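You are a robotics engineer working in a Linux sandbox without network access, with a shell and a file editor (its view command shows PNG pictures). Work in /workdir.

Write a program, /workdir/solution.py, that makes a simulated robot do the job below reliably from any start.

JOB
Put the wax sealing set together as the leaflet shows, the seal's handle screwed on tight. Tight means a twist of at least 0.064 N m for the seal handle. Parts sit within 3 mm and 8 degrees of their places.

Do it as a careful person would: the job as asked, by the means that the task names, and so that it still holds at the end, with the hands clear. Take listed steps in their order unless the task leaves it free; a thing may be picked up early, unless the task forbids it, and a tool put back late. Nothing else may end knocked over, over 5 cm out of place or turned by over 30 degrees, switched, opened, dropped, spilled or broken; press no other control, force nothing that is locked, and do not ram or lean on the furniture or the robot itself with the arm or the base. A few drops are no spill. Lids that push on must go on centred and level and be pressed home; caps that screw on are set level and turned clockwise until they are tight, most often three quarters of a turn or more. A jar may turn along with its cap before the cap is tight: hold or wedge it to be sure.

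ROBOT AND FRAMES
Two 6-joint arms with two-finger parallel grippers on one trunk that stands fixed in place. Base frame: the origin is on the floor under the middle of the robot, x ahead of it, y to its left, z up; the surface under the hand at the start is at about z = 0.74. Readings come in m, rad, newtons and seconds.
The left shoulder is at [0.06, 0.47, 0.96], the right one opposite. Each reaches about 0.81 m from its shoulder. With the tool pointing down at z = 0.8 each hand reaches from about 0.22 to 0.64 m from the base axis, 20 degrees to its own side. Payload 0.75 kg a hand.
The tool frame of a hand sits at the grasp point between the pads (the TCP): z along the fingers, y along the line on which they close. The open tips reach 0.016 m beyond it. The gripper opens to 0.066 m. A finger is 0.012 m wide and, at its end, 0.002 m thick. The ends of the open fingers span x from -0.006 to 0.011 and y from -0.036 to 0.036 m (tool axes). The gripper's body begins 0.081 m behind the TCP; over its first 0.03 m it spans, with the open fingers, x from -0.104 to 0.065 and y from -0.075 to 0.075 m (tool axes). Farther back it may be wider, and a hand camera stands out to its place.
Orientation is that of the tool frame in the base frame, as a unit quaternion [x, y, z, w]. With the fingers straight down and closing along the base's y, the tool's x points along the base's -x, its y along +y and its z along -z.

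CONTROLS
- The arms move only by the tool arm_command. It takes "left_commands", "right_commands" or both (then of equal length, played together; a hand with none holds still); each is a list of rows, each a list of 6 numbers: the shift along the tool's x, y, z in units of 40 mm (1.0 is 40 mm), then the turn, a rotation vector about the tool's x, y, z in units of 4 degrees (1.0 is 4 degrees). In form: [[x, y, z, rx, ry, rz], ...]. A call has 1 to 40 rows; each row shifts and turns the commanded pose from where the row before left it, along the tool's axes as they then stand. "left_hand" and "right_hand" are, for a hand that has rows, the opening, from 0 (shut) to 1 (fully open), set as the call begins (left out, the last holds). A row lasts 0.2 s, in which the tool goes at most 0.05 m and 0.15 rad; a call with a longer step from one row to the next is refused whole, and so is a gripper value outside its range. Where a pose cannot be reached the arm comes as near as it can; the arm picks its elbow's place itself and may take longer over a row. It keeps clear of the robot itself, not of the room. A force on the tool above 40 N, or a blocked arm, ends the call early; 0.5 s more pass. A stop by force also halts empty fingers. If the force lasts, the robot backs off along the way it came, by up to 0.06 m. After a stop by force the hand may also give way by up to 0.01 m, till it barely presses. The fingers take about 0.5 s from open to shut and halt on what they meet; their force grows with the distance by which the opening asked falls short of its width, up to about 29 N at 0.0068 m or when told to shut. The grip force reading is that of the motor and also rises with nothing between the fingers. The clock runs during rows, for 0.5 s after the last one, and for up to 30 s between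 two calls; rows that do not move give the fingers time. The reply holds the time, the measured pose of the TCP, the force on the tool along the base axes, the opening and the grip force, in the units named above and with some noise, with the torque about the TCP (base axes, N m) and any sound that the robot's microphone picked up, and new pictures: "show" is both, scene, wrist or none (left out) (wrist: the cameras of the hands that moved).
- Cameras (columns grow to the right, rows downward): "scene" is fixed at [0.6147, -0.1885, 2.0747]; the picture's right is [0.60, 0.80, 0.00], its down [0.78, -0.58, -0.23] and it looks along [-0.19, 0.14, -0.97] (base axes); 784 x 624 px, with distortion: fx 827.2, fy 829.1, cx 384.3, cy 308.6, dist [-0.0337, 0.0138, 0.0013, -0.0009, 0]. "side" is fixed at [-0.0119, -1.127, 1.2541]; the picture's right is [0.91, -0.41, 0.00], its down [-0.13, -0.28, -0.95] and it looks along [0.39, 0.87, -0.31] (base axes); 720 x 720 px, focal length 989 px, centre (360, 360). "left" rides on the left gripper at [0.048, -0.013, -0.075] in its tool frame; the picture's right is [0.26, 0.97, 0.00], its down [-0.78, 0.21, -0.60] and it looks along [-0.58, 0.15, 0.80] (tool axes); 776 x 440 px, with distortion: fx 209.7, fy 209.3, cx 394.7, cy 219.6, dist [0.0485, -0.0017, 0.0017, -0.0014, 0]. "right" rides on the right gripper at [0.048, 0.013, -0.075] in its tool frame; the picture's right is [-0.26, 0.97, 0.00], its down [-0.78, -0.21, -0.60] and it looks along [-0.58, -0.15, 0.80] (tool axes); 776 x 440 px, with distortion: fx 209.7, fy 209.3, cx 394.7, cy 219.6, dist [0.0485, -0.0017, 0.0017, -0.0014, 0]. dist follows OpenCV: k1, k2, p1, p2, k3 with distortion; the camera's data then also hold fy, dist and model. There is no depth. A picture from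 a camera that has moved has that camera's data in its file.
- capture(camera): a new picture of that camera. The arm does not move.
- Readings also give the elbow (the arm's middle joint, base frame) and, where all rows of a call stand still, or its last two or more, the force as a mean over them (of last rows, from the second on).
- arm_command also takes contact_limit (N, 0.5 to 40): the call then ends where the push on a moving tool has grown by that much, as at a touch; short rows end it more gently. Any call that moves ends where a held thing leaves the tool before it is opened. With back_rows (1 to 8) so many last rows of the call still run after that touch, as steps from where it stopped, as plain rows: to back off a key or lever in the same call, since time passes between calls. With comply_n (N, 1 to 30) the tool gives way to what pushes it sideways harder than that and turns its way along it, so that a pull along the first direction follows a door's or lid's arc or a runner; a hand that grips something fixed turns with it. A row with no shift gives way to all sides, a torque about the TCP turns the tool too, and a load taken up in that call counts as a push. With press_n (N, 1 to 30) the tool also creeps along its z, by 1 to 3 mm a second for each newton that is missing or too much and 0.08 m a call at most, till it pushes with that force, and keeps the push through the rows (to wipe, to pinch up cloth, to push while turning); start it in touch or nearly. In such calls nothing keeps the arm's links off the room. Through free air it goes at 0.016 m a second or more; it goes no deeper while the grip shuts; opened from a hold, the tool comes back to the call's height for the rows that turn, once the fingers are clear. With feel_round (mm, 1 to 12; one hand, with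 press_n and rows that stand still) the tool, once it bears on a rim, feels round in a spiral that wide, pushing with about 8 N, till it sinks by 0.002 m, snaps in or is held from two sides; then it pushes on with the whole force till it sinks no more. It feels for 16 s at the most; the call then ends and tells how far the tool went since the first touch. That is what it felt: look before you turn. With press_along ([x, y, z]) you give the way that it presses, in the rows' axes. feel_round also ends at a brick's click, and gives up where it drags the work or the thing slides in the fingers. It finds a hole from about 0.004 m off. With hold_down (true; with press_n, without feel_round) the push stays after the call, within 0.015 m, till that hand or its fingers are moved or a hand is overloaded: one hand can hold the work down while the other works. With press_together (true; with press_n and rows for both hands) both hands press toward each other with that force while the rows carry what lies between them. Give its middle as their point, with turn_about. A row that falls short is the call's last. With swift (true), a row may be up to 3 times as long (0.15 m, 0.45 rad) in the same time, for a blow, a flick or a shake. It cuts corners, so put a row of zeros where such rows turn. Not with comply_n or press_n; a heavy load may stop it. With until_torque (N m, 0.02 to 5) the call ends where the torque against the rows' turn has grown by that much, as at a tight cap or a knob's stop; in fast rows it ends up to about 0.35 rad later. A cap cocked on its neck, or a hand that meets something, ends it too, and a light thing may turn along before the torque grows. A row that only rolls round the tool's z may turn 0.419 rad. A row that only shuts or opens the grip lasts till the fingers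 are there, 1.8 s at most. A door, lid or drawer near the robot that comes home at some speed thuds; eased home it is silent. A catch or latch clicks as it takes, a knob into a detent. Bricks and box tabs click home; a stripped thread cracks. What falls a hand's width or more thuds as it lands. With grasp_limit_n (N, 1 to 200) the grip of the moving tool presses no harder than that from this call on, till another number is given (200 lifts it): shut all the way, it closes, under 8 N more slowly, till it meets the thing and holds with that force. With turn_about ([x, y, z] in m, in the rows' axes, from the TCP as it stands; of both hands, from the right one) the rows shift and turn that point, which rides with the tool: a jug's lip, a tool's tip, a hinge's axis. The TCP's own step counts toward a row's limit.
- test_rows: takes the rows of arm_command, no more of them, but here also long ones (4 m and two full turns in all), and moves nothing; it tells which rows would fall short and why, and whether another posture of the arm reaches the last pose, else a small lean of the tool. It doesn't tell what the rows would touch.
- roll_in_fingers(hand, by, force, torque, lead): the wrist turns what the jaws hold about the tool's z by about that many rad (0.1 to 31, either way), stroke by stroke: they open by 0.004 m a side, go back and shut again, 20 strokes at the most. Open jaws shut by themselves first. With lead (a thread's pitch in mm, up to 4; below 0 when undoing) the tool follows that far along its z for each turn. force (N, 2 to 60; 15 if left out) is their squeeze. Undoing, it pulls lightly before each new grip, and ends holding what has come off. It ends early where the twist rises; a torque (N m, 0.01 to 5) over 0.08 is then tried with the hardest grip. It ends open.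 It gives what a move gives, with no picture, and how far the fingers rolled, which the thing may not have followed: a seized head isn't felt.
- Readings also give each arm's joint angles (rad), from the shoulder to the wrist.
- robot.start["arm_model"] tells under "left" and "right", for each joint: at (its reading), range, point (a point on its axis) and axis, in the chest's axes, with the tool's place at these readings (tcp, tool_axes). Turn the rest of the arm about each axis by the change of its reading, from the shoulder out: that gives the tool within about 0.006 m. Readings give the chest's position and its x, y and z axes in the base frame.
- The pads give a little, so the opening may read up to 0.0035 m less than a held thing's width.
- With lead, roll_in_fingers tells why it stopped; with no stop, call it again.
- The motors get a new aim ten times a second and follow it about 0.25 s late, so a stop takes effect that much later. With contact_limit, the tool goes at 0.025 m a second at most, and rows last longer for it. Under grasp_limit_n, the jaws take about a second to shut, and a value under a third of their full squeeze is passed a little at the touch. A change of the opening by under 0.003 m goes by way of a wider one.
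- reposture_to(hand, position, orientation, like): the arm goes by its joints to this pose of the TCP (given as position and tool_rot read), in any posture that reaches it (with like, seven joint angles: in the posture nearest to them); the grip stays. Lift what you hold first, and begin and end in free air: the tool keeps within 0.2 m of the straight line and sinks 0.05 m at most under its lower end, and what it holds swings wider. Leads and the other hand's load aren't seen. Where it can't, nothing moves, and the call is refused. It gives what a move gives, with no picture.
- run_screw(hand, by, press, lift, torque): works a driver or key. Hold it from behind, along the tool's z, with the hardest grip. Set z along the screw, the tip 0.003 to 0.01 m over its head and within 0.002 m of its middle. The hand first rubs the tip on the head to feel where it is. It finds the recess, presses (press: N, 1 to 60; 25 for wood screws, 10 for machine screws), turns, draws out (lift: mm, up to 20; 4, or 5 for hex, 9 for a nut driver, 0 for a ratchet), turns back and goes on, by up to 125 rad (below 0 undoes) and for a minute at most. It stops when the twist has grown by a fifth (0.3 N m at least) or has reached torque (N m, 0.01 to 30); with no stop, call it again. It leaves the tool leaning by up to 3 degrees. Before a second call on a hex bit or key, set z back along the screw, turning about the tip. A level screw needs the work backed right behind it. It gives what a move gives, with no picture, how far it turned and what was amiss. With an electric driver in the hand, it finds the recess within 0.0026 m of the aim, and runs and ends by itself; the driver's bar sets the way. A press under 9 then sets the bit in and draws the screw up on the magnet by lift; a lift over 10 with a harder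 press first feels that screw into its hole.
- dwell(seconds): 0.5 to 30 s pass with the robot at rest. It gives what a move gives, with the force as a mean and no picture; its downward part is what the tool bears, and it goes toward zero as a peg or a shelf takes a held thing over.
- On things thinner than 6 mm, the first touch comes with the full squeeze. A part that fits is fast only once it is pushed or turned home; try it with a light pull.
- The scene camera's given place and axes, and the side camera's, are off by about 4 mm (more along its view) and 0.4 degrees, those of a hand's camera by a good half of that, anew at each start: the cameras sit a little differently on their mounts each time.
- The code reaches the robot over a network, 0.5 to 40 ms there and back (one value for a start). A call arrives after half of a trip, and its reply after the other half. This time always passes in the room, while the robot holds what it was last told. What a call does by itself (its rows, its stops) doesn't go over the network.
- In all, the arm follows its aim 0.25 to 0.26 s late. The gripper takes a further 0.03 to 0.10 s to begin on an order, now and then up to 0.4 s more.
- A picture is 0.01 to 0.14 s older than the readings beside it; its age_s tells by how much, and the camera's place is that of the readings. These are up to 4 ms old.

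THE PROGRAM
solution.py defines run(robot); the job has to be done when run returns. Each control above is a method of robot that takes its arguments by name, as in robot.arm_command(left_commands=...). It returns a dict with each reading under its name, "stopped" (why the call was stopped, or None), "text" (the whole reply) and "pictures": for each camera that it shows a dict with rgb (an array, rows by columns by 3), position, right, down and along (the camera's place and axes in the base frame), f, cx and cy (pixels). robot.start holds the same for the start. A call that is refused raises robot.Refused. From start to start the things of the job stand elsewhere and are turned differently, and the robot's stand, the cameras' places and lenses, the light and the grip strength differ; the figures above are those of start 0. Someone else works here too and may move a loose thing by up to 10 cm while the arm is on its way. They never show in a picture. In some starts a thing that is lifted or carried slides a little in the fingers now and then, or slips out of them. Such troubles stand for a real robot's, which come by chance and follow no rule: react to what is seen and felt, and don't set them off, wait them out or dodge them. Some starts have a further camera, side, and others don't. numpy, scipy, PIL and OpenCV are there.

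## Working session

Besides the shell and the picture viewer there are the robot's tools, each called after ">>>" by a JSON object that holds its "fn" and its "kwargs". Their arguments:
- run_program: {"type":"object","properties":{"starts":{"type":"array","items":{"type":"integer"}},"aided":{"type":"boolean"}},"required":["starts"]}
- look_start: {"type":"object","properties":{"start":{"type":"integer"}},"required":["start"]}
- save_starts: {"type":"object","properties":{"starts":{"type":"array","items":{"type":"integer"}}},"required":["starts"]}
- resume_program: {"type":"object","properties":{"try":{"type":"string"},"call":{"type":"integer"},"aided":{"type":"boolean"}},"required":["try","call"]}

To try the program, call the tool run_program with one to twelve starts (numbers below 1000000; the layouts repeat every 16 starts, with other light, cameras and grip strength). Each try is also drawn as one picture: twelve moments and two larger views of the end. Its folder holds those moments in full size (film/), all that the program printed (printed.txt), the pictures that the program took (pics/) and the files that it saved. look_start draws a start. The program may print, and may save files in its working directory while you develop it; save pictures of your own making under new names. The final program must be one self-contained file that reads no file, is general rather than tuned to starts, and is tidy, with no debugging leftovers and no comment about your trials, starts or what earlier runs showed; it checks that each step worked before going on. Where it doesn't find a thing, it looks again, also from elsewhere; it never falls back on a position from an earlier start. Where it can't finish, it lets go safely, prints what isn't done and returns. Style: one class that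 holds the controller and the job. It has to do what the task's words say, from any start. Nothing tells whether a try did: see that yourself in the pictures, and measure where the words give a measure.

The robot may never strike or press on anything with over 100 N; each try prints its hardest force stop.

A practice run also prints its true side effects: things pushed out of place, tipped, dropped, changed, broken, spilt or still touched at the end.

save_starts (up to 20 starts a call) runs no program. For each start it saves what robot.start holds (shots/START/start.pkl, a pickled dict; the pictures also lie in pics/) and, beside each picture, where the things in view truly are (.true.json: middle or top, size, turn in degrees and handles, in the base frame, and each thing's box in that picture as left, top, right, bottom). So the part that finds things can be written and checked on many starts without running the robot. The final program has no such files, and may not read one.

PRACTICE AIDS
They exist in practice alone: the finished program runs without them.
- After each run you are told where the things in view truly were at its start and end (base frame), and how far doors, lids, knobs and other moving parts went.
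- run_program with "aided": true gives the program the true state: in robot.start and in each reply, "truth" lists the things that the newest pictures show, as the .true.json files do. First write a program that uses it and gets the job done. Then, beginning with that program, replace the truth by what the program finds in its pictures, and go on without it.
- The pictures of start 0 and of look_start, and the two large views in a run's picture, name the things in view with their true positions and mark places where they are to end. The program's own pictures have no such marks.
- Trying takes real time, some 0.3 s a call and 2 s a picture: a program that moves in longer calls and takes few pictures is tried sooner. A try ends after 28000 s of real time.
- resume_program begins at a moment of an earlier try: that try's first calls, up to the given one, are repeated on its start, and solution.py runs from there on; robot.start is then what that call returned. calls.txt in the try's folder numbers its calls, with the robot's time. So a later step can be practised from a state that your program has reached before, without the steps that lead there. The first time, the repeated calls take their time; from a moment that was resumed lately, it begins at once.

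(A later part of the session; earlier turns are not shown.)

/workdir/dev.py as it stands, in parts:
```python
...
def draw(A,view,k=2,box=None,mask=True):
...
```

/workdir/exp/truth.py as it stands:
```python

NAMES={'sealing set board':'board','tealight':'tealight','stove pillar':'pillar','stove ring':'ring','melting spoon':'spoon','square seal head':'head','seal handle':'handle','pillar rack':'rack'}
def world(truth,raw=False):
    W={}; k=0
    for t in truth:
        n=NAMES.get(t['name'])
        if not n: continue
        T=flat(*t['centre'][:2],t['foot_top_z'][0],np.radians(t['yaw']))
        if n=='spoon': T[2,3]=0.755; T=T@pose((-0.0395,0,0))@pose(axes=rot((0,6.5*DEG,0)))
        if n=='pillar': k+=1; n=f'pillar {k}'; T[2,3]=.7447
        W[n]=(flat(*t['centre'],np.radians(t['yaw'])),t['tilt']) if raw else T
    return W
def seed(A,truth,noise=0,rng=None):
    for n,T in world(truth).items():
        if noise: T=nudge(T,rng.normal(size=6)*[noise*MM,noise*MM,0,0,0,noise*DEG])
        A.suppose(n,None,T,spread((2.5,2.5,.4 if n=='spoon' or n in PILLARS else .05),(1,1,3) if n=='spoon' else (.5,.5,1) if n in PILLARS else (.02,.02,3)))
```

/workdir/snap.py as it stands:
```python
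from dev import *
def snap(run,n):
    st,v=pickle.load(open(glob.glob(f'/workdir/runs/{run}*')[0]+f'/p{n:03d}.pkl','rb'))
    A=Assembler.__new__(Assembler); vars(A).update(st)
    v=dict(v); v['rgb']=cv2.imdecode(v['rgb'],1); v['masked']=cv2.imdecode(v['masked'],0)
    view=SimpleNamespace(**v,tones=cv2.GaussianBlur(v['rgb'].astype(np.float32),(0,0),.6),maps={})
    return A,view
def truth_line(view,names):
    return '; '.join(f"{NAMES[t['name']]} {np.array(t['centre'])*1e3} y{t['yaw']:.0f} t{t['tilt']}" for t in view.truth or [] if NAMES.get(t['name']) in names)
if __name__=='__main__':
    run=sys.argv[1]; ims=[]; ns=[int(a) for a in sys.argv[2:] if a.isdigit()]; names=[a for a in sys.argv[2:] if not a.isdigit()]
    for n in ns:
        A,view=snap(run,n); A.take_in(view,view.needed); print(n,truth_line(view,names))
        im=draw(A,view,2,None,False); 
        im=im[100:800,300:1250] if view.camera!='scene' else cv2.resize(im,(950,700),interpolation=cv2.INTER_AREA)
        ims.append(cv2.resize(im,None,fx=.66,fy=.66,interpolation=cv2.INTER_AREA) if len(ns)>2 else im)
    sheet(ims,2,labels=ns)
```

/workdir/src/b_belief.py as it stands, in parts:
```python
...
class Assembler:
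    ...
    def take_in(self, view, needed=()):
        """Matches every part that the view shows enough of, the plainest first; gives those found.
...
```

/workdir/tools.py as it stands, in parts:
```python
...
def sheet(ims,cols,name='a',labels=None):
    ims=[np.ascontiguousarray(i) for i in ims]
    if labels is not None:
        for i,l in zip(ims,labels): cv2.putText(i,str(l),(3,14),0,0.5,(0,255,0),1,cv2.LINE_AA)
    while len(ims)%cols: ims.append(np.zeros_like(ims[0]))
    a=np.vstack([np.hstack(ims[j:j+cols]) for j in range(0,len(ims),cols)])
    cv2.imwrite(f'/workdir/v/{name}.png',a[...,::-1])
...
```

>>> {"fn": "run_program", "kwargs": {"starts": [0,2,4,5,6,7,8,9,10,11,12,13], "aided": true}}

```text
start 0: the program ran to its end; ended at 110 s after 21 calls; force stops 0; side effects: none; picture: runs/019_start0/film.png
truly, at the start (base frame, m): sealing set board middle [0.515, 0.005, 0.747], turned -78.0 degrees; tealight middle [0.521, 0.21, 0.747], turned 20.0 degrees; stove pillar middle [0.377, 0.136, 0.773], turned -79.0 degrees; stove pillar middle [0.386, 0.091, 0.773], turned -79.0 degrees; stove pillar middle [0.395, 0.046, 0.773], turned -79.0 degrees; stove ring middle [0.514, -0.255, 0.745], turned 140.0 degrees; melting spoon middle [0.347, -0.108, 0.748], turned -88.0 degrees; square seal head middle [0.457, -0.146, 0.75], turned -77.0 degrees; seal handle middle [0.512, -0.135, 0.773], turned -162.0 degrees; pillar rack middle [0.39, 0.068, 0.746], turned -79.0 degrees; letter-m type block middle [0.426, 0.33, 0.752], turned -87.0 degrees; maple washi roll middle [0.306, -0.454, 0.755], turned -90.0 degrees; daisy washi roll middle [0.379, -0.454, 0.747], turned -90.0 degrees; starry washi roll middle [0.452, -0.454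, 0.747], turned -90.0 degrees; letter-u type block middle [0.511, 0.335, 0.752], turned -94.0 degrees; letter-t type block middle [0.411, 0.41, 0.752], turned -85.0 degrees
truly, at the end (base frame, m): sealing set board middle [0.515, 0.005, 0.747], turned -78.0 degrees; tealight middle [0.521, 0.21, 0.747], turned 20.0 degrees; stove pillar middle [0.377, 0.136, 0.773], turned -79.0 degrees; stove pillar middle [0.386, 0.091, 0.773], turned -79.0 degrees; stove pillar middle [0.395, 0.046, 0.773], turned -79.0 degrees; stove ring middle [0.514, -0.255, 0.745], turned 140.0 degrees; melting spoon middle [0.347, -0.108, 0.748], turned -88.0 degrees; square seal head middle [0.457, -0.146, 0.75], turned -77.0 degrees; seal handle middle [0.512, -0.135, 0.773], turned -162.0 degrees; maple washi roll middle [0.306, -0.454, 0.755], turned -90.0 degrees; spotted washi roll middle [0.306, -0.527, 0.747], turned -90.0 degrees; letter-w type block middle [0.376, 0.483, 0.752], turned -86.0 degrees; daisy washi roll middle [0.379, -0.454, 0.747], turned -90.0 degrees; locking wedge middle [0.361, 0.55, 0.75], turned -10.0 degrees; maple washi roll middle [0.379, -0.527, 0.747], turned -90.0 degrees; striped washi roll middle [0.306, -0.6, 0.747], turned -90.0 degrees
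Step failed: no hand can take the tealight [P5]
Step failed: no hand can take the tealight [P6]
Step failed: no hand can take the tealight [P7]
Step failed: no hand can take the tealight [P8]
Not done: tealight, pillar 1, pillar 3, pillar 2, ring, spoon, head, handle, tightening the handle [P8]

start 2: the program ran to its end; ended at 937 s after 713 calls; force stops 0; side effects: none; picture: runs/019_start2/film.png
truly, at the start (base frame, m): sealing set board middle [0.509, -0.031, 0.747], turned -87.0 degrees; tealight middle [0.523, 0.11, 0.747], turned 34.0 degrees; stove pillar middle [0.341, 0.156, 0.773], turned -90.0 degrees; stove pillar middle [0.342, 0.11, 0.773], turned -90.0 degrees; stove pillar middle [0.342, 0.064, 0.773], turned -90.0 degrees; stove ring middle [0.524, -0.198, 0.745], turned -144.0 degrees; melting spoon middle [0.382, -0.176, 0.748], turned -110.0 degrees; square seal head middle [0.384, -0.067, 0.75], turned -164.0 degrees; seal handle middle [0.483, 0.187, 0.773], turned 101.0 degrees; letter-m type block middle [0.426, 0.33, 0.752], turned -87.0 degrees; letter-u type block middle [0.511, 0.335, 0.752], turned -94.0 degrees; letter-t type block middle [0.411, 0.41, 0.752], turned -85.0 degrees; pillar rack middle [0.342, 0.087, 0.746], turned -90.0 degrees; letter-w type block middle [0.376, 0.483, 0.752], turned -86.0 degrees; type holder middle [0.516, 0.505, 0.753], turned -90.0 degrees; letter-v type block middle [0.431, 0.545, 0.752], turned -95.0 degrees
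truly, at the end (base frame, m): sealing set board middle [0.508, -0.031, 0.747], turned -90.0 degrees; tealight middle [0.508, 0.004, 0.759], turned 32.0 degrees; stove pillar middle [0.538, 0.004, 0.775], turned -33.0 degrees; stove pillar middle [0.492, -0.022, 0.775], turned -103.0 degrees; stove pillar middle [0.492, 0.031, 0.775], turned -74.0 degrees; stove ring middle [0.508, 0.005, 0.801], turned -90.0 degrees; melting spoon middle [0.485, -0.027, 0.805], turned -124.0 degrees; square seal head middle [0.508, -0.085, 0.761], turned -92.0 degrees; seal handle middle [0.508, -0.085, 0.797], turned 161.0 degrees; maple washi roll middle [0.306, -0.454, 0.755], turned -90.0 degrees; spotted washi roll middle [0.306, -0.527, 0.747], turned -90.0 degrees; letter-w type block middle [0.376, 0.483, 0.752], turned -86.0 degrees; daisy washi roll middle [0.379, -0.454, 0.747], turned -90.0 degrees; locking wedge middle [0.361, 0.55, 0.75], turned -10.0 degrees; maple washi roll middle [0.379, -0.527, 0.747], turned -90.0 degrees; striped washi roll middle [0.306, -0.6, 0.747], turned -90.0 degrees
The set is together and the handle is tight. [P117]

start 4: the program ran to its end; ended at 868 s after 626 calls; force stops 0; side effects: none; picture: runs/019_start4/film.png
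truly, at the start (base frame, m): sealing set board middle [0.535, -0.053, 0.747], turned -90.0 degrees; tealight middle [0.525, 0.273, 0.747], turned -83.0 degrees; stove pillar middle [0.426, 0.162, 0.773], turned -96.0 degrees; stove pillar middle [0.42, 0.116, 0.773], turned -96.0 degrees; stove pillar middle [0.415, 0.07, 0.773], turned -96.0 degrees; stove ring middle [0.466, -0.229, 0.745], turned -19.0 degrees; melting spoon middle [0.352, -0.168, 0.748], turned -90.0 degrees; square seal head middle [0.554, -0.259, 0.75], turned 141.0 degrees; seal handle middle [0.345, 0.072, 0.773], turned 11.0 degrees; pillar rack middle [0.418, 0.093, 0.746], turned -96.0 degrees; letter-m type block middle [0.426, 0.33, 0.752], turned -87.0 degrees; letter-u type block middle [0.511, 0.335, 0.752], turned -94.0 degrees; letter-t type block middle [0.411, 0.41, 0.752], turned -85.0 degrees; letter-w type block middle [0.376, 0.483, 0.752], turned -86.0 degrees; type holder middle [0.516, 0.505, 0.753], turned -90.0 degrees
truly, at the end (base frame, m): sealing set board middle [0.537, -0.051, 0.747], turned -89.0 degrees; tealight middle [0.537, -0.016, 0.759], turned -64.0 degrees; stove pillar middle [0.568, -0.015, 0.775], turned -14.0 degrees; stove pillar middle [0.521, 0.012, 0.775], turned -90.0 degrees; stove pillar middle [0.521, -0.042, 0.775], turned -105.0 degrees; stove ring middle [0.537, -0.015, 0.801], turned 31.0 degrees; melting spoon middle [0.513, -0.048, 0.805], turned -124.0 degrees; square seal head middle [0.537, -0.105, 0.761], turned 178.0 degrees; seal handle middle [0.537, -0.105, 0.797], turned -14.0 degrees; maple washi roll middle [0.306, -0.454, 0.755], turned -90.0 degrees; spotted washi roll middle [0.306, -0.527, 0.747], turned -90.0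 degrees; letter-w type block middle [0.376, 0.483, 0.752], turned -86.0 degrees; daisy washi roll middle [0.379, -0.454, 0.747], turned -90.0 degrees; locking wedge middle [0.361, 0.55, 0.75], turned -10.0 degrees; maple washi roll middle [0.379, -0.527, 0.747], turned -90.0 degrees; striped washi roll middle [0.306, -0.6, 0.747], turned -90.0 degrees
Step failed: not where it should be: pillar 3 [P25]
The set is together and the handle is tight. [P102]

start 5: the program ran to its end; ended at 436 s after 99 calls; force stops 0; side effects: none; picture: runs/019_start5/film.png
truly, at the start (base frame, m): sealing set board middle [0.491, -0.031, 0.747], turned -86.0 degrees; tealight middle [0.576, 0.254, 0.747], turned -122.0 degrees; stove pillar middle [0.376, 0.181, 0.773], turned -84.0 degrees; stove pillar middle [0.381, 0.135, 0.773], turned -84.0 degrees; stove pillar middle [0.386, 0.089, 0.773], turned -84.0 degrees; stove ring middle [0.462, -0.187, 0.745], turned 84.0 degrees; melting spoon middle [0.373, -0.113, 0.748], turned -84.0 degrees; square seal head middle [0.549, -0.277, 0.75], turned -51.0 degrees; seal handle middle [0.546, 0.112, 0.773], turned -148.0 degrees; letter-m type block middle [0.426, 0.33, 0.752], turned -87.0 degrees; letter-u type block middle [0.511, 0.335, 0.752], turned -94.0 degrees; letter-t type block middle [0.411, 0.41, 0.752], turned -85.0 degrees; pillar rack middle [0.383, 0.112, 0.746], turned -84.0 degrees; letter-w type block middle [0.376, 0.483, 0.752], turned -86.0 degrees; type holder middle [0.516, 0.505, 0.753], turned -90.0 degrees; letter-v type block middle [0.431, 0.545, 0.752], turned -95.0 degrees
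truly, at the end (base frame, m): sealing set board middle [0.491, -0.031, 0.747], turned -86.0 degrees; tealight middle [0.576, 0.254, 0.747], turned -122.0 degrees; stove pillar middle [0.376, 0.181, 0.773], turned -84.0 degrees; stove pillar middle [0.381, 0.135, 0.773], turned -84.0 degrees; stove pillar middle [0.386, 0.089, 0.773], turned -84.0 degrees; stove ring middle [0.462, -0.187, 0.745], turned 84.0 degrees; melting spoon middle [0.373, -0.113, 0.748], turned -84.0 degrees; square seal head middle [0.549, -0.277, 0.75], turned -51.0 degrees; seal handle middle [0.546, 0.112, 0.773], turned -148.0 degrees; maple washi roll middle [0.306, -0.454, 0.755], turned -90.0 degrees; spotted washi roll middle [0.306, -0.527, 0.747], turned -90.0 degrees; daisy washi roll middle [0.379, -0.454, 0.747], turned -90.0 degrees; letter-w type block middle [0.376, 0.483, 0.752], turned -86.0 degrees; locking wedge middle [0.361, 0.55, 0.75], turned -10.0 degrees; maple washi roll middle [0.379, -0.527, 0.747], turned -90.0 degrees; striped washi roll middle [0.306, -0.6, 0.747], turned -90.0 degrees
Step failed: not where it should be: tealight [P6]
Step failed: not where it should be: tealight [P8]
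Step failed: cannot find: tealight [P14]
Step failed: cannot find: tealight [P20]
Step failed: cannot find: tealight [P26]
Step failed: cannot find: tealight [P32]
Not done: tealight, pillar 1, pillar 3, pillar 2, ring, spoon, head, handle, tightening the handle [P32]

start 6: the program ran to its end; ended at 890 s after 642 calls; force stops 0; side effects: none; picture: runs/019_start6/film.png
truly, at the start (base frame, m): sealing set board middle [0.524, -0.127, 0.747], turned -81.0 degrees; tealight middle [0.548, 0.113, 0.747], turned 115.0 degrees; stove pillar middle [0.403, -0.026, 0.773], turned -87.0 degrees; stove pillar middle [0.406, -0.072, 0.773], turned -87.0 degrees; stove pillar middle [0.408, -0.118, 0.773], turned -87.0 degrees; stove ring middle [0.46, -0.293, 0.745], turned -10.0 degrees; melting spoon middle [0.358, -0.285, 0.748], turned -102.0 degrees; square seal head middle [0.427, 0.136, 0.75], turned -174.0 degrees; seal handle middle [0.538, 0.014, 0.773], turned 79.0 degrees; letter-m type block middle [0.426, 0.23, 0.752], turned -87.0 degrees; pillar rack middle [0.407, -0.095, 0.746], turned -87.0 degrees; letter-u type block middle [0.511, 0.235, 0.752], turned -94.0 degrees; daisy washi roll middle [0.379, -0.554, 0.747], turned -90.0 degrees; maple washi roll middle [0.306, -0.554, 0.755], turned -90.0 degrees; letter-t type block middle [0.411, 0.31, 0.752], turned -85.0 degrees; starry washi roll middle [0.452, -0.554, 0.747], turned -90.0 degrees
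truly, at the end (base frame, m): sealing set board middle [0.522, -0.129, 0.747], turned -85.0 degrees; tealight middle [0.518, -0.094, 0.759], turned 78.0 degrees; stove pillar middle [0.501, -0.068, 0.775], turned -99.0 degrees; stove pillar middle [0.506, -0.121, 0.775], turned -99.0 degrees; stove pillar middle [0.549, -0.09, 0.775], turned -98.0 degrees; stove ring middle [0.519, -0.093, 0.801], turned 35.0 degrees; melting spoon middle [0.499, -0.128, 0.805], turned -119.0 degrees; square seal head middle [0.527, -0.183, 0.761], turned 3.0 degrees; seal handle middle [0.527, -0.183, 0.797], turned 73.0 degrees; locking wedge middle [0.361, 0.45, 0.75], turned -10.0 degrees; maple washi roll middle [0.306, -0.554, 0.755], turned -90.0 degrees; letter-w type block middle [0.376, 0.383, 0.752], turned -86.0 degrees; daisy washi roll middle [0.379, -0.554, 0.747], turned -90.0 degrees; letter-v type block middle [0.431, 0.445, 0.752], turned -95.0 degrees; spotted washi roll middle [0.306, -0.627, 0.747], turned -90.0 degrees; letter-t type block middle [0.411, 0.31, 0.752], turned -85.0 degrees
The set is together and the handle is tight. [P109]

start 7: the program ran to its end; ended at 228 s after 99 calls; force stops 0; side effects: none; picture: runs/019_start7/film.png
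truly, at the start (base frame, m): sealing set board middle [0.52, 0.003, 0.747], turned -90.0 degrees; tealight middle [0.489, 0.216, 0.747], turned 53.0 degrees; stove pillar middle [0.403, 0.176, 0.773], turned -92.0 degrees; stove pillar middle [0.401, 0.13, 0.773], turned -92.0 degrees; stove pillar middle [0.399, 0.084, 0.773], turned -92.0 degrees; stove ring middle [0.491, -0.225, 0.745], turned -129.0 degrees; melting spoon middle [0.351, -0.201, 0.748], turned -96.0 degrees; square seal head middle [0.368, -0.07, 0.75], turned 110.0 degrees; seal handle middle [0.424, 0.275, 0.773], turned -82.0 degrees; pillar rack middle [0.4, 0.107, 0.746], turned -92.0 degrees; letter-m type block middle [0.426, 0.33, 0.752], turned -87.0 degrees; letter-t type block middle [0.411, 0.41, 0.752], turned -85.0 degrees; letter-u type block middle [0.511, 0.335, 0.752], turned -94.0 degrees; sealing set leaflet middle [0.685, -0.052, 0.873], turned -88.0 degrees
truly, at the end (base frame, m): sealing set board middle [0.518, 0.004, 0.747], turned -89.0 degrees; tealight middle [0.489, 0.216, 0.747], turned 53.0 degrees; stove pillar middle [0.403, 0.176, 0.773], turned -92.0 degrees; stove pillar middle [0.401, 0.13, 0.773], turned -92.0 degrees; stove pillar middle [0.399, 0.084, 0.773], turned -92.0 degrees; stove ring middle [0.491, -0.225, 0.745], turned -129.0 degrees; melting spoon middle [0.351, -0.201, 0.748], turned -96.0 degrees; square seal head middle [0.368, -0.07, 0.75], turned 110.0 degrees; seal handle middle [0.424, 0.275, 0.773], turned -82.0 degrees; pillar rack middle [0.4, 0.107, 0.746], turned -92.0 degrees; maple washi roll middle [0.306, -0.454, 0.755], turned -90.0 degrees; spotted washi roll middle [0.306, -0.527, 0.747], turned -90.0 degrees; daisy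 washi roll middle [0.379, -0.454, 0.747], turned -90.0 degrees; maple washi roll middle [0.379, -0.527, 0.747], turned -90.0 degrees; striped washi roll middle [0.306, -0.6, 0.747], turned -90.0 degrees; fern washi roll middle [0.379, -0.6, 0.747], turned -90.0 degrees
Step failed: the fingers have missed the tealight [P8]
Step failed: the fingers have missed the tealight [P12]
Step failed: the fingers have missed the tealight [P16]
Step failed: the fingers have missed the tealight [P20]
The left hand could not withdraw: not where it should be: tealight [P21]
Not done: tealight, pillar 1, pillar 2, pillar 3, ring, spoon, head, handle, tightening the handle [P21]

start 8: the program ran to its end; ended at 863 s after 612 calls; force stops 0; side effects: none; picture: runs/019_start8/film.png
truly, at the start (base frame, m): sealing set board middle [0.49, -0.105, 0.747], turned -106.0 degrees; tealight middle [0.484, 0.145, 0.747], turned 52.0 degrees; stove pillar middle [0.347, 0.055, 0.773], turned -83.0 degrees; stove pillar middle [0.352, 0.009, 0.773], turned -83.0 degrees; stove pillar middle [0.358, -0.036, 0.773], turned -83.0 degrees; stove ring middle [0.481, -0.27, 0.745], turned 0.0 degrees; melting spoon middle [0.377, -0.219, 0.748], turned -98.0 degrees; square seal head middle [0.4, 0.122, 0.75], turned -52.0 degrees; seal handle middle [0.546, 0.116, 0.773], turned 60.0 degrees; pillar rack middle [0.355, -0.013, 0.746], turned -83.0 degrees; letter-m type block middle [0.426, 0.28, 0.752], turned -87.0 degrees; letter-u type block middle [0.511, 0.285, 0.752], turned -94.0 degrees; letter-t type block middle [0.411, 0.36, 0.752], turned -85.0 degrees; daisy washi roll middle [0.379, -0.504, 0.747], turned -90.0 degrees; maple washi roll middle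 [0.306, -0.504, 0.755], turned -90.0 degrees; starry washi roll middle [0.452, -0.504, 0.747], turned -90.0 degrees
truly, at the end (base frame, m): sealing set board middle [0.491, -0.106, 0.747], turned -107.0 degrees; tealight middle [0.502, -0.071, 0.759], turned 56.0 degrees; stove pillar middle [0.531, -0.08, 0.775], turned -105.0 degrees; stove pillar middle [0.479, -0.093, 0.775], turned -106.0 degrees; stove pillar middle [0.494, -0.041, 0.775], turned -91.0 degrees; stove ring middle [0.502, -0.072, 0.801], turned 13.0 degrees; melting spoon middle [0.47, -0.097, 0.805], turned -142.0 degrees; square seal head middle [0.475, -0.158, 0.761], turned -20.0 degrees; seal handle middle [0.475, -0.158, 0.797], turned 33.0 degrees; maple washi roll middle [0.306, -0.504, 0.755], turned -90.0 degrees; locking wedge middle [0.361, 0.5, 0.75], turned -10.0 degrees; letter-w type block middle [0.376, 0.433, 0.752], turned -86.0 degrees; daisy washi roll middle [0.379, -0.504, 0.747], turned -90.0 degrees; spotted washi roll middle [0.306, -0.577, 0.747], turned -90.0 degrees; maple washi roll middle [0.379, -0.577, 0.747], turned -90.0 degrees; letter-v type block middle [0.431, 0.495, 0.752], turned -95.0 degrees
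Step failed: not where it should be: tealight [P6]
The set is together and the handle is tight. [P103]

start 9: the program ran to its end; ended at 672 s after 503 calls; force stops 0; side effects: none; picture: runs/019_start9/film.png
truly, at the start (base frame, m): sealing set board middle [0.542, 0.114, 0.747], turned 96.0 degrees; tealight middle [0.557, 0.313, 0.747], turned -15.0 degrees; stove pillar middle [0.431, 0.219, 0.773], turned -94.0 degrees; stove pillar middle [0.428, 0.173, 0.773], turned -94.0 degrees; stove pillar middle [0.425, 0.127, 0.773], turned -94.0 degrees; stove ring middle [0.579, -0.068, 0.745], turned -12.0 degrees; melting spoon middle [0.398, -0.093, 0.748], turned -94.0 degrees; square seal head middle [0.496, -0.085, 0.75], turned 76.0 degrees; seal handle middle [0.46, -0.017, 0.773], turned 81.0 degrees; pillar rack middle [0.426, 0.15, 0.746], turned -94.0 degrees; letter-m type block middle [0.476, 0.38, 0.752], turned -87.0 degrees; maple washi roll middle [0.356, -0.404, 0.755], turned -90.0 degrees; daisy washi roll middle [0.429, -0.404, 0.747], turned -90.0 degrees; letter-t type block middle [0.461, 0.46, 0.752], turned -85.0 degrees; letter-u type block middle [0.561, 0.385, 0.752], turned -94.0 degrees; starry washi roll middle [0.502, -0.404, 0.747], turned -90.0 degrees
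truly, at the end (base frame, m): sealing set board middle [0.543, 0.114, 0.747], turned 97.0 degrees; tealight middle [0.548, 0.078, 0.759], turned -3.0 degrees; stove pillar middle [0.565, 0.053, 0.775], turned -50.0 degrees; stove pillar middle [0.516, 0.075, 0.775], turned -94.0 degrees; stove pillar middle [0.559, 0.106, 0.775], turned -72.0 degrees; stove ring middle [0.551, -0.036, 0.745], turned 17.0 degrees; melting spoon middle [0.398, -0.093, 0.748], turned -94.0 degrees; square seal head middle [0.496, -0.085, 0.75], turned 76.0 degrees; seal handle middle [0.46, -0.017, 0.773], turned 81.0 degrees; spotted washi roll middle [0.356, -0.477, 0.747], turned -90.0 degrees; maple washi roll middle [0.356, -0.404, 0.755], turned -90.0 degrees; striped washi roll middle [0.356, -0.55, 0.747], turned -90.0 degrees; letter-w type block middle [0.426, 0.533, 0.752], turned -86.0 degrees; maple washi roll middle [0.429, -0.477, 0.747], turned -90.0 degrees; daisy washi roll middle [0.429, -0.404, 0.747], turned -90.0 degrees; fern washi roll middle [0.429, -0.55, 0.747], turned -90.0 degrees
Step failed: not where it should be: ring [P45]
Step failed: stopped in row 1 (right hand): the held thing left the tool; the commanded pose is now the measured one [P50]
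Step failed: not where it should be: ring [P73]
Step failed: not where it should be: ring [P75]
Step failed: not where it should be: ring [P98]
Step failed: not where it should be: ring [P100]
Not done: ring, spoon, head, handle, tightening the handle [P105]

start 10: the program ran to its end; ended at 771 s after 547 calls; force stops 0; side effects: none; picture: runs/019_start10/film.png
truly, at the start (base frame, m): sealing set board middle [0.501, 0.007, 0.747], turned 98.0 degrees; tealight middle [0.537, 0.204, 0.747], turned 133.0 degrees; stove pillar middle [0.394, 0.151, 0.773], turned -90.0 degrees; stove pillar middle [0.393, 0.105, 0.773], turned -90.0 degrees; stove pillar middle [0.393, 0.059, 0.773], turned -90.0 degrees; stove ring middle [0.49, -0.186, 0.745], turned -171.0 degrees; melting spoon middle [0.383, -0.165, 0.748], turned -103.0 degrees; square seal head middle [0.375, 0.282, 0.75], turned -27.0 degrees; seal handle middle [0.382, -0.055, 0.773], turned 41.0 degrees; pillar rack middle [0.393, 0.082, 0.746], turned -90.0 degrees; letter-m type block middle [0.426, 0.33, 0.752], turned -87.0 degrees; letter-u type block middle [0.511, 0.335, 0.752], turned -94.0 degrees; letter-t type block middle [0.411, 0.41, 0.752], turned -85.0 degrees; maple washi roll middle [0.306, -0.454, 0.755], turned -90.0 degrees; daisy washi roll middle [0.379, -0.454, 0.747], turned -90.0 degrees; starry washi roll middle [0.452, -0.454, 0.747], turned -90.0 degrees
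truly, at the end (base frame, m): sealing set board middle [0.5, 0.007, 0.747], turned 94.0 degrees; tealight middle [0.503, -0.029, 0.759], turned 77.0 degrees; stove pillar middle [0.52, -0.055, 0.775], turned -164.0 degrees; stove pillar middle [0.472, -0.032, 0.775], turned -133.0 degrees; stove pillar middle [0.517, -0.001, 0.775], turned -98.0 degrees; stove ring middle [0.503, -0.029, 0.801], turned -146.0 degrees; melting spoon middle [0.524, 0.003, 0.805], turned 60.0 degrees; square seal head middle [0.497, 0.061, 0.761], turned 1.0 degrees; seal handle middle [0.497, 0.061, 0.797], turned 58.0 degrees; maple washi roll middle [0.306, -0.454, 0.755], turned -90.0 degrees; spotted washi roll middle [0.306, -0.527, 0.747], turned -90.0 degrees; letter-w type block middle [0.376, 0.483, 0.752], turned -86.0 degrees; daisy washi roll middle [0.379, -0.454, 0.747], turned -90.0 degrees; locking wedge middle [0.361, 0.55, 0.75], turned -10.0 degrees; maple washi roll middle [0.379, -0.527, 0.747], turned -90.0 degrees; letter-t type block middle [0.411, 0.41, 0.752], turned -85.0 degrees
The set is together and the handle is tight. [P95]

start 11: the program ran to its end; ended at 870 s after 625 calls; force stops 0; side effects: none; picture: runs/019_start11/film.png
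truly, at the start (base frame, m): sealing set board middle [0.513, -0.009, 0.747], turned 93.0 degrees; tealight middle [0.559, 0.192, 0.747], turned -72.0 degrees; stove pillar middle [0.408, 0.151, 0.773], turned -92.0 degrees; stove pillar middle [0.406, 0.105, 0.773], turned -92.0 degrees; stove pillar middle [0.404, 0.059, 0.773], turned -92.0 degrees; stove ring middle [0.527, -0.19, 0.745], turned 112.0 degrees; melting spoon middle [0.377, -0.16, 0.748], turned -115.0 degrees; square seal head middle [0.409, -0.257, 0.75], turned 169.0 degrees; seal handle middle [0.34, 0.039, 0.773], turned -110.0 degrees; pillar rack middle [0.405, 0.082, 0.746], turned -92.0 degrees; letter-m type block middle [0.426, 0.33, 0.752], turned -87.0 degrees; letter-u type block middle [0.511, 0.335, 0.752], turned -94.0 degrees; letter-t type block middle [0.411, 0.41, 0.752], turned -85.0 degrees; maple washi roll middle [0.306, -0.454, 0.755], turned -90.0 degrees; letter-w type block middle [0.376, 0.483, 0.752], turned -86.0 degrees; sealing set leaflet middle [0.697, -0.043, 0.873], turned -90.0 degrees
truly, at the end (base frame, m): sealing set board middle [0.509, -0.007, 0.747], turned 87.0 degrees; tealight middle [0.507, -0.044, 0.759], turned -65.0 degrees; stove pillar middle [0.524, -0.017, 0.775], turned -62.0 degrees; stove pillar middle [0.476, -0.041, 0.775], turned -107.0 degrees; stove pillar middle [0.521, -0.071, 0.775], turned -106.0 degrees; stove ring middle [0.507, -0.043, 0.801], turned 86.0 degrees; melting spoon middle [0.531, -0.01, 0.805], turned 54.0 degrees; square seal head middle [0.512, 0.047, 0.761], turned 84.0 degrees; seal handle middle [0.512, 0.047, 0.797], turned -102.0 degrees; maple washi roll middle [0.306, -0.454, 0.755], turned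 -90.0 degrees; spotted washi roll middle [0.306, -0.527, 0.747], turned -90.0 degrees; letter-w type block middle [0.376, 0.483, 0.752], turned -86.0 degrees; daisy washi roll middle [0.379, -0.454, 0.747], turned -90.0 degrees; locking wedge middle [0.361, 0.55, 0.75], turned -10.0 degrees; maple washi roll middle [0.379, -0.527, 0.747], turned -90.0 degrees; striped washi roll middle [0.306, -0.6, 0.747], turned -90.0 degrees
The set is together and the handle is tight. [P103]

start 12: the program ran to its end; ended at 1156 s after 852 calls; force stops 0; side effects: none; picture: runs/019_start12/film.png
truly, at the start (base frame, m): sealing set board middle [0.551, 0.059, 0.747], turned -107.0 degrees; tealight middle [0.527, 0.224, 0.747], turned -20.0 degrees; stove pillar middle [0.418, 0.155, 0.773], turned -90.0 degrees; stove pillar middle [0.418, 0.109, 0.773], turned -90.0 degrees; stove pillar middle [0.418, 0.063, 0.773], turned -90.0 degrees; stove ring middle [0.558, -0.23, 0.745], turned 9.0 degrees; melting spoon middle [0.436, -0.14, 0.748], turned -71.0 degrees; square seal head middle [0.419, 0.231, 0.75], turned -89.0 degrees; seal handle middle [0.461, 0.234, 0.773], turned -4.0 degrees; pillar rack middle [0.418, 0.086, 0.746], turned -90.0 degrees; letter-m type block middle [0.476, 0.33, 0.752], turned -87.0 degrees; letter-t type block middle [0.461, 0.41, 0.752], turned -85.0 degrees; letter-u type block middle [0.561, 0.335, 0.752], turned -94.0 degrees; letter-w type block middle [0.426, 0.483, 0.752], turned -86.0 degrees; sealing set leaflet middle [0.745, -0.025, 0.873], turned -90.0 degrees; locking wedge middle [0.411, 0.55, 0.75], turned -10.0 degrees
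truly, at the end (base frame, m): sealing set board middle [0.553, 0.059, 0.747], turned -110.0 degrees; tealight middle [0.565, 0.093, 0.759], turned -53.0 degrees; stove pillar middle [0.594, 0.082, 0.775], turned -48.0 degrees; stove pillar middle [0.542, 0.073, 0.775], turned -79.0 degrees; stove pillar middle [0.56, 0.123, 0.775], turned -79.0 degrees; stove ring middle [0.566, 0.093, 0.801], turned 130.0 degrees; melting spoon middle [0.534, 0.072, 0.805], turned -148.0 degrees; square seal head middle [0.535, 0.008, 0.761], turned -113.0 degrees; seal handle middle [0.535, 0.008, 0.797], turned 0.0 degrees; maple washi roll middle [0.356, -0.454, 0.755], turned -90.0 degrees; spotted washi roll middle [0.356, -0.527, 0.747], turned -90.0 degrees; daisy washi roll middle [0.429, -0.454, 0.747], turned -90.0 degrees; striped washi roll middle [0.356, -0.6, 0.747], turned -90.0 degrees; letter-w type block middle [0.426, 0.483, 0.752], turned -86.0 degrees; maple washi roll middle [0.429, -0.527, 0.747], turned -90.0 degrees; locking wedge middle [0.411, 0.55, 0.75], turned -10.0 degrees
Step failed: not where it should be: ring [P57]
The set is together and the handle is tight. [P146]

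start 13: the program ran to its end; ended at 437 s after 318 calls; force stops 0; side effects: none; picture: runs/019_start13/film.png
truly, at the start (base frame, m): sealing set board middle [0.583, 0.018, 0.747], turned -90.0 degrees; tealight middle [0.544, 0.156, 0.747], turned -156.0 degrees; stove pillar middle [0.452, 0.159, 0.773], turned -106.0 degrees; stove pillar middle [0.44, 0.115, 0.773], turned -106.0 degrees; stove pillar middle [0.427, 0.071, 0.773], turned -106.0 degrees; stove ring middle [0.551, -0.151, 0.745], turned -92.0 degrees; melting spoon middle [0.46, -0.162, 0.748], turned -85.0 degrees; square seal head middle [0.49, -0.054, 0.75], turned -76.0 degrees; seal handle middle [0.493, 0.268, 0.773], turned -172.0 degrees; pillar rack middle [0.433, 0.093, 0.746], turned -106.0 degrees; letter-m type block middle [0.476, 0.38, 0.752], turned -87.0 degrees; letter-u type block middle [0.561, 0.385, 0.752], turned -94.0 degrees; letter-t type block middle [0.461, 0.46, 0.752], turned -85.0 degrees; maple washi roll middle [0.356, -0.404, 0.755], turned -90.0 degrees; daisy washi roll middle [0.429, -0.404, 0.747], turned -90.0 degrees; letter-w type block middle [0.426, 0.533, 0.752], turned -86.0 degrees
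truly, at the end (base frame, m): sealing set board middle [0.584, 0.017, 0.747], turned -90.0 degrees; tealight middle [0.583, 0.053, 0.759], turned -146.0 degrees; stove pillar middle [0.615, 0.053, 0.775], turned -44.0 degrees; stove pillar middle [0.568, 0.08, 0.775], turned -105.0 degrees; stove pillar middle [0.568, 0.027, 0.775], turned -119.0 degrees; stove ring middle [0.584, 0.054, 0.801], turned 30.0 degrees; melting spoon middle [0.562, 0.023, 0.805], turned -125.0 degrees; square seal head middle [0.49, -0.054, 0.75], turned -76.0 degrees; seal handle middle [0.493, 0.268, 0.773], turned -172.0 degrees; maple washi roll middle [0.356, -0.404, 0.755], turned -90.0 degrees; spotted washi roll middle [0.356, -0.477, 0.747], turned -90.0 degrees; striped washi roll middle [0.356, -0.55, 0.747], turned -90.0 degrees; maple washi roll middle [0.429, -0.477, 0.747], turned -90.0 degrees; letter-w type block middle [0.426, 0.533, 0.752], turned -86.0 degrees; daisy washi roll middle [0.429, -0.404, 0.747], turned -90.0 degrees; fern washi roll middle [0.429, -0.55, 0.747], turned -90.0 degrees
Step failed: no hand can take the head [P68]
Step failed: no hand can take the head [P69]
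Step failed: no hand can take the head [P70]
Step failed: no hand can take the head [P71]
Not done: head, handle, tightening the handle [P71]
```

```bash
cd /workdir; for s in 0 5 7; do echo == $s; head -60 runs/019_start$s/log.txt | grep -v ">travel\|^ *c \[" | cut -c1-200 | head -42; done
```

```text
== 0
>survey  #0 t0/0
 P1 #3 
 spot board (None, '[511.7   2.4 740. ] ax[0. 0.] yaw-78.2')
 spot rack (None, '[386.1  66.9 740. ] ax[-0.  0.] yaw101.6')
 spot ring (None, '[ 510.5 -256.6  740. ] ax[-0.  0.] yaw19.7')
 spot spoon (None, '[342.7 -71.7 755. ] ax[ 0.3 -6.6] yaw-87.7')
 spot tealight (None, '[505.3  36.3 754. ] ax[0. 0.] yaw-0.0')
 spot handle (None, '[ 508.9 -137.   740. ] ax[ 0. -0.] yaw-0.0')
 spot head (None, '[ 454.4 -147.   740. ] ax[-0.  0.] yaw14.7')
 spot pillar 1 ('rack', '[372.3 134.3 744.7] ax[-0.  0.] yaw101.6')
 spot pillar 2 ('rack', '[381.6  89.3 744.7] ax[-0.  0.] yaw101.6')
 spot pillar 3 (None, '[476.4 420.5 746. ] ax[57.3  0.2] yaw-128.1')
>align left  #3 t12/56
 P2 #6 lef/80:98(3mm) boa/329:99(11mm) tea/89:73 hea/61:85
 P3 #8 boa/253:99 rac/176:98 rin/94:99 pil2/80:91 han/54:98 pil1/50:96 tea/41:78(12mm) hea/41:100 spo/41:90
>align right  #8 t47/92
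 P4 #13 rig/80:100(5mm) boa/410:98(8mm) rac/62:100 tea/61:97(5mm) han/34:97 pil1/47:100 pil2/49:92
 P5 #15 boa/312:99 rac/277:94 pil2/80:94 tea/38:87 pil1/36:100 pil3/36:36
>fit tealight  #15 t71/122
 plan tealight cost=inf
 >plan_stopover tealight [511.   36.  739.1]/16/2  #15 t71/123
 <plan_stopover cost=inf
PRINT Step failed: no hand can take the tealight
>recover  #15 t71/141
 >survey  #16 t79/146
  P6 #19 boa/241:97 spo/131:100 rac/124:88 rin/94:97 pil3/49:71 pil1/40:90 pil2/39:92 hea/39:69 tea/30:57 han/26:100
  spot tealight False
  spot head False
  spot pillar 3 False
>fit tealight  #19 t90/161
 plan tealight cost=inf
 >plan_stopover tealight [511.8  36.  739.1]/17/2  #19 t90/162
 <plan_stopover cost=inf
PRINT Step failed: no hand can take the tealight
>recover  #19 t90/170
 >survey  #19 t90/170
  P7 #20 boa/241:98 spo/132:100 rac/124:88 rin/95:97 pil3/49:73 pil1/39:95 pil2/39:92 hea/39:69 tea/30:57 han/26:100
  spot tealight False
  spot head False
  spot pillar 3 False
>fit tealight  #20 t90/184
 plan tealight cost=inf
== 5
>survey  #0 t0/1
 P1 #3 
 spot board (None, '[490.6 -30.1 740. ] ax[0. 0.] yaw-85.9')
 spot rack (None, '[382.2 112.2 740. ] ax[-0.  0.] yaw96.4')
 spot ring (None, '[ 461.7 -186.4  740. ] ax[ 0. -0.] yaw83.7')
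 spot spoon (None, '[368.2 -73.8 755. ] ax[ 0.7 -6.5] yaw-83.6')
 spot tealight (None, '[575.5 254.1 740. ] ax[0. 0.] yaw-0.0')
 spot handle (None, '[544.8 112.9 740. ] ax[-0.  0.] yaw0.0')
 spot head (None, '[ 548.5 -276.7  740. ] ax[-0. -0.] yaw40.8')
 spot pillar 1 ('rack', '[379.9 135.1 744.7] ax[-0.  0.] yaw96.4')
 spot pillar 2 ('rack', '[374.8 180.8 744.7] ax[-0.  0.] yaw96.4')
 spot pillar 3 ('rack', '[385.1  89.4 744.7] ax[-0.  0.] yaw96.4')
>align left  #3 t12/57
 P2 #6 lef/80:86 boa/344:99(8mm) spo/72:78 rin/118:97 han/84:95
 P3 #8 boa/312:97 rac/187:94 pil2/83:95 pil1/81:78 pil3/80:91 tea/51:82 rin/36:97 hea/36:69
>align right  #8 t43/87
 P4 #12 rig/80:96(3mm) boa/339:96(20mm) rac/139:96 han/77:96 pil3/56:86 pil1/50:84
 P5 #14 rac/236:97 boa/189:89 pil1/81:93 pil2/80:91 pil3/79:94 tea/50:94
>fit tealight  #14 t66/110
 plan tealight cost=0.6684 hand=left grasp=[-4.3 -1.1 25.7]/-165/155 end=2
 >take tealight left [-4.3 -1.1 25.7]/-165/155  #14 t66/110
  P6 #19 tea/185:55+57+57+50
PRINT Step failed: not where it should be: tealight
>recover  #19 t88/132
 >survey  #20 t91/135
  P7 #22 boa/226:98 spo/127:97 rac/122:92 rin/97:97 han/55:98 tea/43:93 pil2/43:93 pil3/42:90 pil1/41:95 hea/41:95
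  spot tealight (None, '[578.  245.4 740. ] ax[0. 0.] yaw-0.0')
>fit tealight  #22 t99/146
 plan tealight cost=0.6682 hand=left grasp=[-4.4  0.  25.7]/180/155 end=3
 >take tealight left [-4.4  0.  25.7]/180/155  #22 t99/146
  P8 #25 tea/185:50+49+57+60
PRINT Step failed: not where it should be: tealight
>recover  #25 t109/158
 >survey  #26 t112/161
  P9 #28 boa/225:97 spo/127:97 rac/122:93 rin/97:97 han/55:100 tea/43:91 pil2/43:93 pil3/42:90 pil1/41:95 hea/41:93
  spot tealight False
  P10 #31 boa/225:98 spo/127:98 rac/122:93 rin/97:97 han/55:100 tea/43:91 pil2/43:93 pil3/42:90 pil1/41:95 hea/41:93
  spot tealight False
  P11 #36 boa/212:99 spo/117:92 han/80:94 rac/58:100 tea/48:83
  spot tealight False
  P12 #38 rac/108:100 spo/95:72 pil1/56:95 pil3/56:93 pil2/55:91 tea/45:89 boa/42:100 han/29:90
  spot tealight False
== 7
>survey  #0 t0/1
 P1 #3 
 spot board (None, '[515.5   2.7 740. ] ax[-0. -0.] yaw-90.1')
 spot rack (None, '[395.9 108.6 740. ] ax[0. 0.] yaw87.2')
 spot ring (None, '[ 485.2 -224.1  740. ] ax[-0.  0.] yaw110.6')
 spot spoon (None, '[ 349.1 -161.4  755. ] ax[-0.7 -6.5] yaw-96.2')
 spot tealight (None, '[515.4  37.4 754. ] ax[-0. -0.] yaw0.1')
 spot handle (None, '[422.6 275.8 740. ] ax[0. 0.] yaw-0.0')
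 spot head (None, '[363.5 -67.8 740. ] ax[-0. -0.] yaw18.3')
 spot pillar 1 ('rack', '[399.9 177.7 744.7] ax[0. 0.] yaw87.2')
 spot pillar 2 ('rack', '[397.7 131.8 744.7] ax[0. 0.] yaw87.2')
 spot pillar 3 (None, '[363.2 -76.  740. ] ax[ 0. -0.] yaw0.0')
>align left  #3 t14/62
 P2 #6 lef/80:99(4mm) boa/386:98(12mm) tea/92:65 spo/89:67
 P3 #8 boa/292:100 rac/193:95 pil1/84:98 pil2/83:76 tea/65:72 rin/20:95
>align right  #8 t46/93
 P4 #12 rig/80:96(5mm) boa/361:96(13mm) tea/93:69 rac/132:95 pil2/57:93 pil1/37:95
 P5 #14 boa/221:93 rac/188:96 pil1/80:90 han/79:95 pil2/83:94 tea/66:62
>fit tealight  #14 t68/116
 plan tealight cost=0.3885 hand=left grasp=[-2.1  2.1 25.7]/135/160 end=6
 >take tealight left [-2.1  2.1 25.7]/135/160  #14 t68/116
  P6 #19 boa/337:94 tea/92:66+66+63+68(10mm)
  P7 #21 boa/314:92 tea/118:95
  P8 #23 boa/576:82 tea/116:95
  >settle left [516.4  36.4 769.3]/148/160 across=0.8 height=1.3 #23 t95/148
  <settle False
  >grip left 0  #31 t101/157
  <grip 0.0001
PRINT Step failed: the fingers have missed the tealight
>recover  #32 t103/159
 >grip left 0.0141  #32 t103/159
 <grip 0.0135
 >survey  #34 t107/163
  P9 #37 boa/226:97 spo/129:100 rac/124:100 rin/95:95 han/50:82 pil2/39:90 pil1/40:90 pil3/32:69 hea/32:78 tea/30:13
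  spot tealight (None, '[521.3  31.8 754. ] ax[-0. -0.] yaw0.1')
  spot pillar 3 False
>fit tealight  #37 t118/177
 plan tealight cost=0.3894 hand=left grasp=[-2.1  2.1 25.7]/135/160 end=6
 >take tealight left [-2.1  2.1 25.7]/135/160  #37 t118/177
  P10 #40 boa/338:96 tea/93:66+70+69+67(10mm)
  P11 #42 boa/306:91 tea/118:96
```

```bash
cd /workdir && export OMP_NUM_THREADS=1 OPENBLAS_NUM_THREADS=1 && cat dev.py tools.py t12.py | head -90; python - <<'E'
from snap import *
ims=[]
for r in ('019_start0','019_start7'):
    A,v=snap(r,1); ims.append(cv2.resize(v.rgb[200:500,250:650],None,fx=2,fy=2,interpolation=cv2.INTER_CUBIC))
A,v=snap('019_start5',6); A.take_in(v,v.needed); im=draw(A,v,2,None,False); ims.append(im[150:750,400:1200]); ims.append(cv2.resize(v.rgb,None,fx=2,fy=2,interpolation=cv2.INTER_CUBIC)[::-1,::-1][150:750,400:1200])
sheet(ims,2)
E
```

```text
import glob,pickle,json,time,sys
exec(''.join(open(f).read() for f in sorted(glob.glob('/workdir/src/*.py'))))
from tools import *
np.set_printoptions(precision=2,suppress=True,linewidth=170)
exec(open('/workdir/exp/truth.py').read())
def draw(A,view,k=2,box=None,mask=True):
    im=cv2.resize(view.rgb,None,fx=k,fy=k,interpolation=cv2.INTER_CUBIC); back=inv(A.where(view.camera))
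    if mask:
        m=cv2.resize(view.masked,None,fx=k,fy=k,interpolation=cv2.INTER_NEAREST); im[(cv2.dilate(m,np.ones((3,3)))-m)>0]=(80,80,255)
    for n in A.parts():
        rows=A.edges_of(view,n)
        for p in project(view,apply(back@A.where(n),rows[:,0])): cv2.circle(im,tuple(np.int32(((p+.5)*k-.5)*16)),10,(0,255,255),-1,cv2.LINE_AA,4)
    if box is not None: im=im[int(box[1]*k):int((box[1]+box[3])*k),int(box[0]*k):int((box[0]+box[2])*k)]
    return im if view.camera=='scene' else im[::-1,::-1]
import pickle,cv2,numpy as np
def load(run): return pickle.load(open(f'/workdir/runs/{run}/log.pkl','rb'))
def pic(L,i):
    p=L[i]['pictures']; return p[list(p)[0]]
def sheet(ims,cols,name='a',labels=None):
    ims=[np.ascontiguousarray(i) for i in ims]
    if labels is not None:
        for i,l in zip(ims,labels): cv2.putText(i,str(l),(3,14),0,0.5,(0,255,0),1,cv2.LINE_AA)
    while len(ims)%cols: ims.append(np.zeros_like(ims[0]))
    a=np.vstack([np.hstack(ims[j:j+cols]) for j in range(0,len(ims),cols)])
    cv2.imwrite(f'/workdir/v/{name}.png',a[...,::-1])
def zoom(im,x,y,w,h,k): return cv2.resize(im[y:y+h,x:x+w],None,fx=k,fy=k,interpolation=cv2.INTER_CUBIC)
from dev import *
class Fake:
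    def __init__(s,st): s.start=st
    def capture(s,camera): return s.start
def truth_of(s): return json.load(open(f'shots/{s}/pics/000_scene.true.json'))['things']
def test(st,tr,tag):
    A=Assembler(Fake(st)); t=time.time(); A.review('scene'); lost=A.lost; W=world(tr); out=[]
    e0=(A.where('board')-W['board'])[:2,3] if 'board' in A.local else 0
    for n in LOOKS:
        if n[:4]=='pill':
            if n in lost: out.append(f'{n}:LOST')
            elif A.parent[n]!='rack' or min([norm(A.where(n)[:2,3]-W[m][:2,3]-e0) for m in PILLARS if m in W])>.005: out.append(f'{n}:WRONG')
            continue
        if n in lost: out.append(f'{n}:LOST'); continue
        if n not in W: out.append(f'{n}:?'); continue
        T=A.where(n); d=norm(T[:2,3]-W[n][:2,3]-e0)*1e3; p=LOOKS[n].period; y=np.degrees(wrap(yaw_of(T)-yaw_of(W[n]),p)) if p else 0
        if d>4 or abs(y)>5 or tilt_of(T)>.3: out.append(f'{n}:{d:.0f}mm,{y:.0f}deg,tilt{tilt_of(T):.1f}')
    lf=[t for t in tr if t['name']=='sealing set leaflet']
    print(tag,f'{time.time()-t:.1f}s',np.round(e0*1e3),f'leaflet {A.leaflet:.3f}',lf and round(lf[0]['centre'][0]-.097,3),*out,flush=True)
    view=A.capture('scene'); top=overhead(view,A.where('scene')); im=top.rgb.copy(); back=inv(top.given)
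    for n in A.parts():
        for p in project(top,apply(back@A.where(n),A.edges_of(view,n)[:,0])): cv2.circle(im,tuple(np.int32(np.rint(p))),0,(0,255,255),-1)
    for p in project(top,apply(back,A.clutter)): cv2.circle(im,tuple(np.int32(p)),0,(255,0,255),-1)
    for p in project(top,apply(back,A.ground)): cv2.circle(im,tuple(np.int32(p)),0,(0,160,0),-1)
    r=int((CORNER[0]-A.leaflet)/GRAIN); im[r,::2]=(255,0,0)
    return im[40:]
if __name__=='__main__':
    ss=[int(a) for a in sys.argv[1:]]
    ims=[test(pickle.load(open(f'shots/{s}/start.pkl','rb')),truth_of(s),s) for s in ss]
    sheet(ims[:8],2,labels=ss)
```

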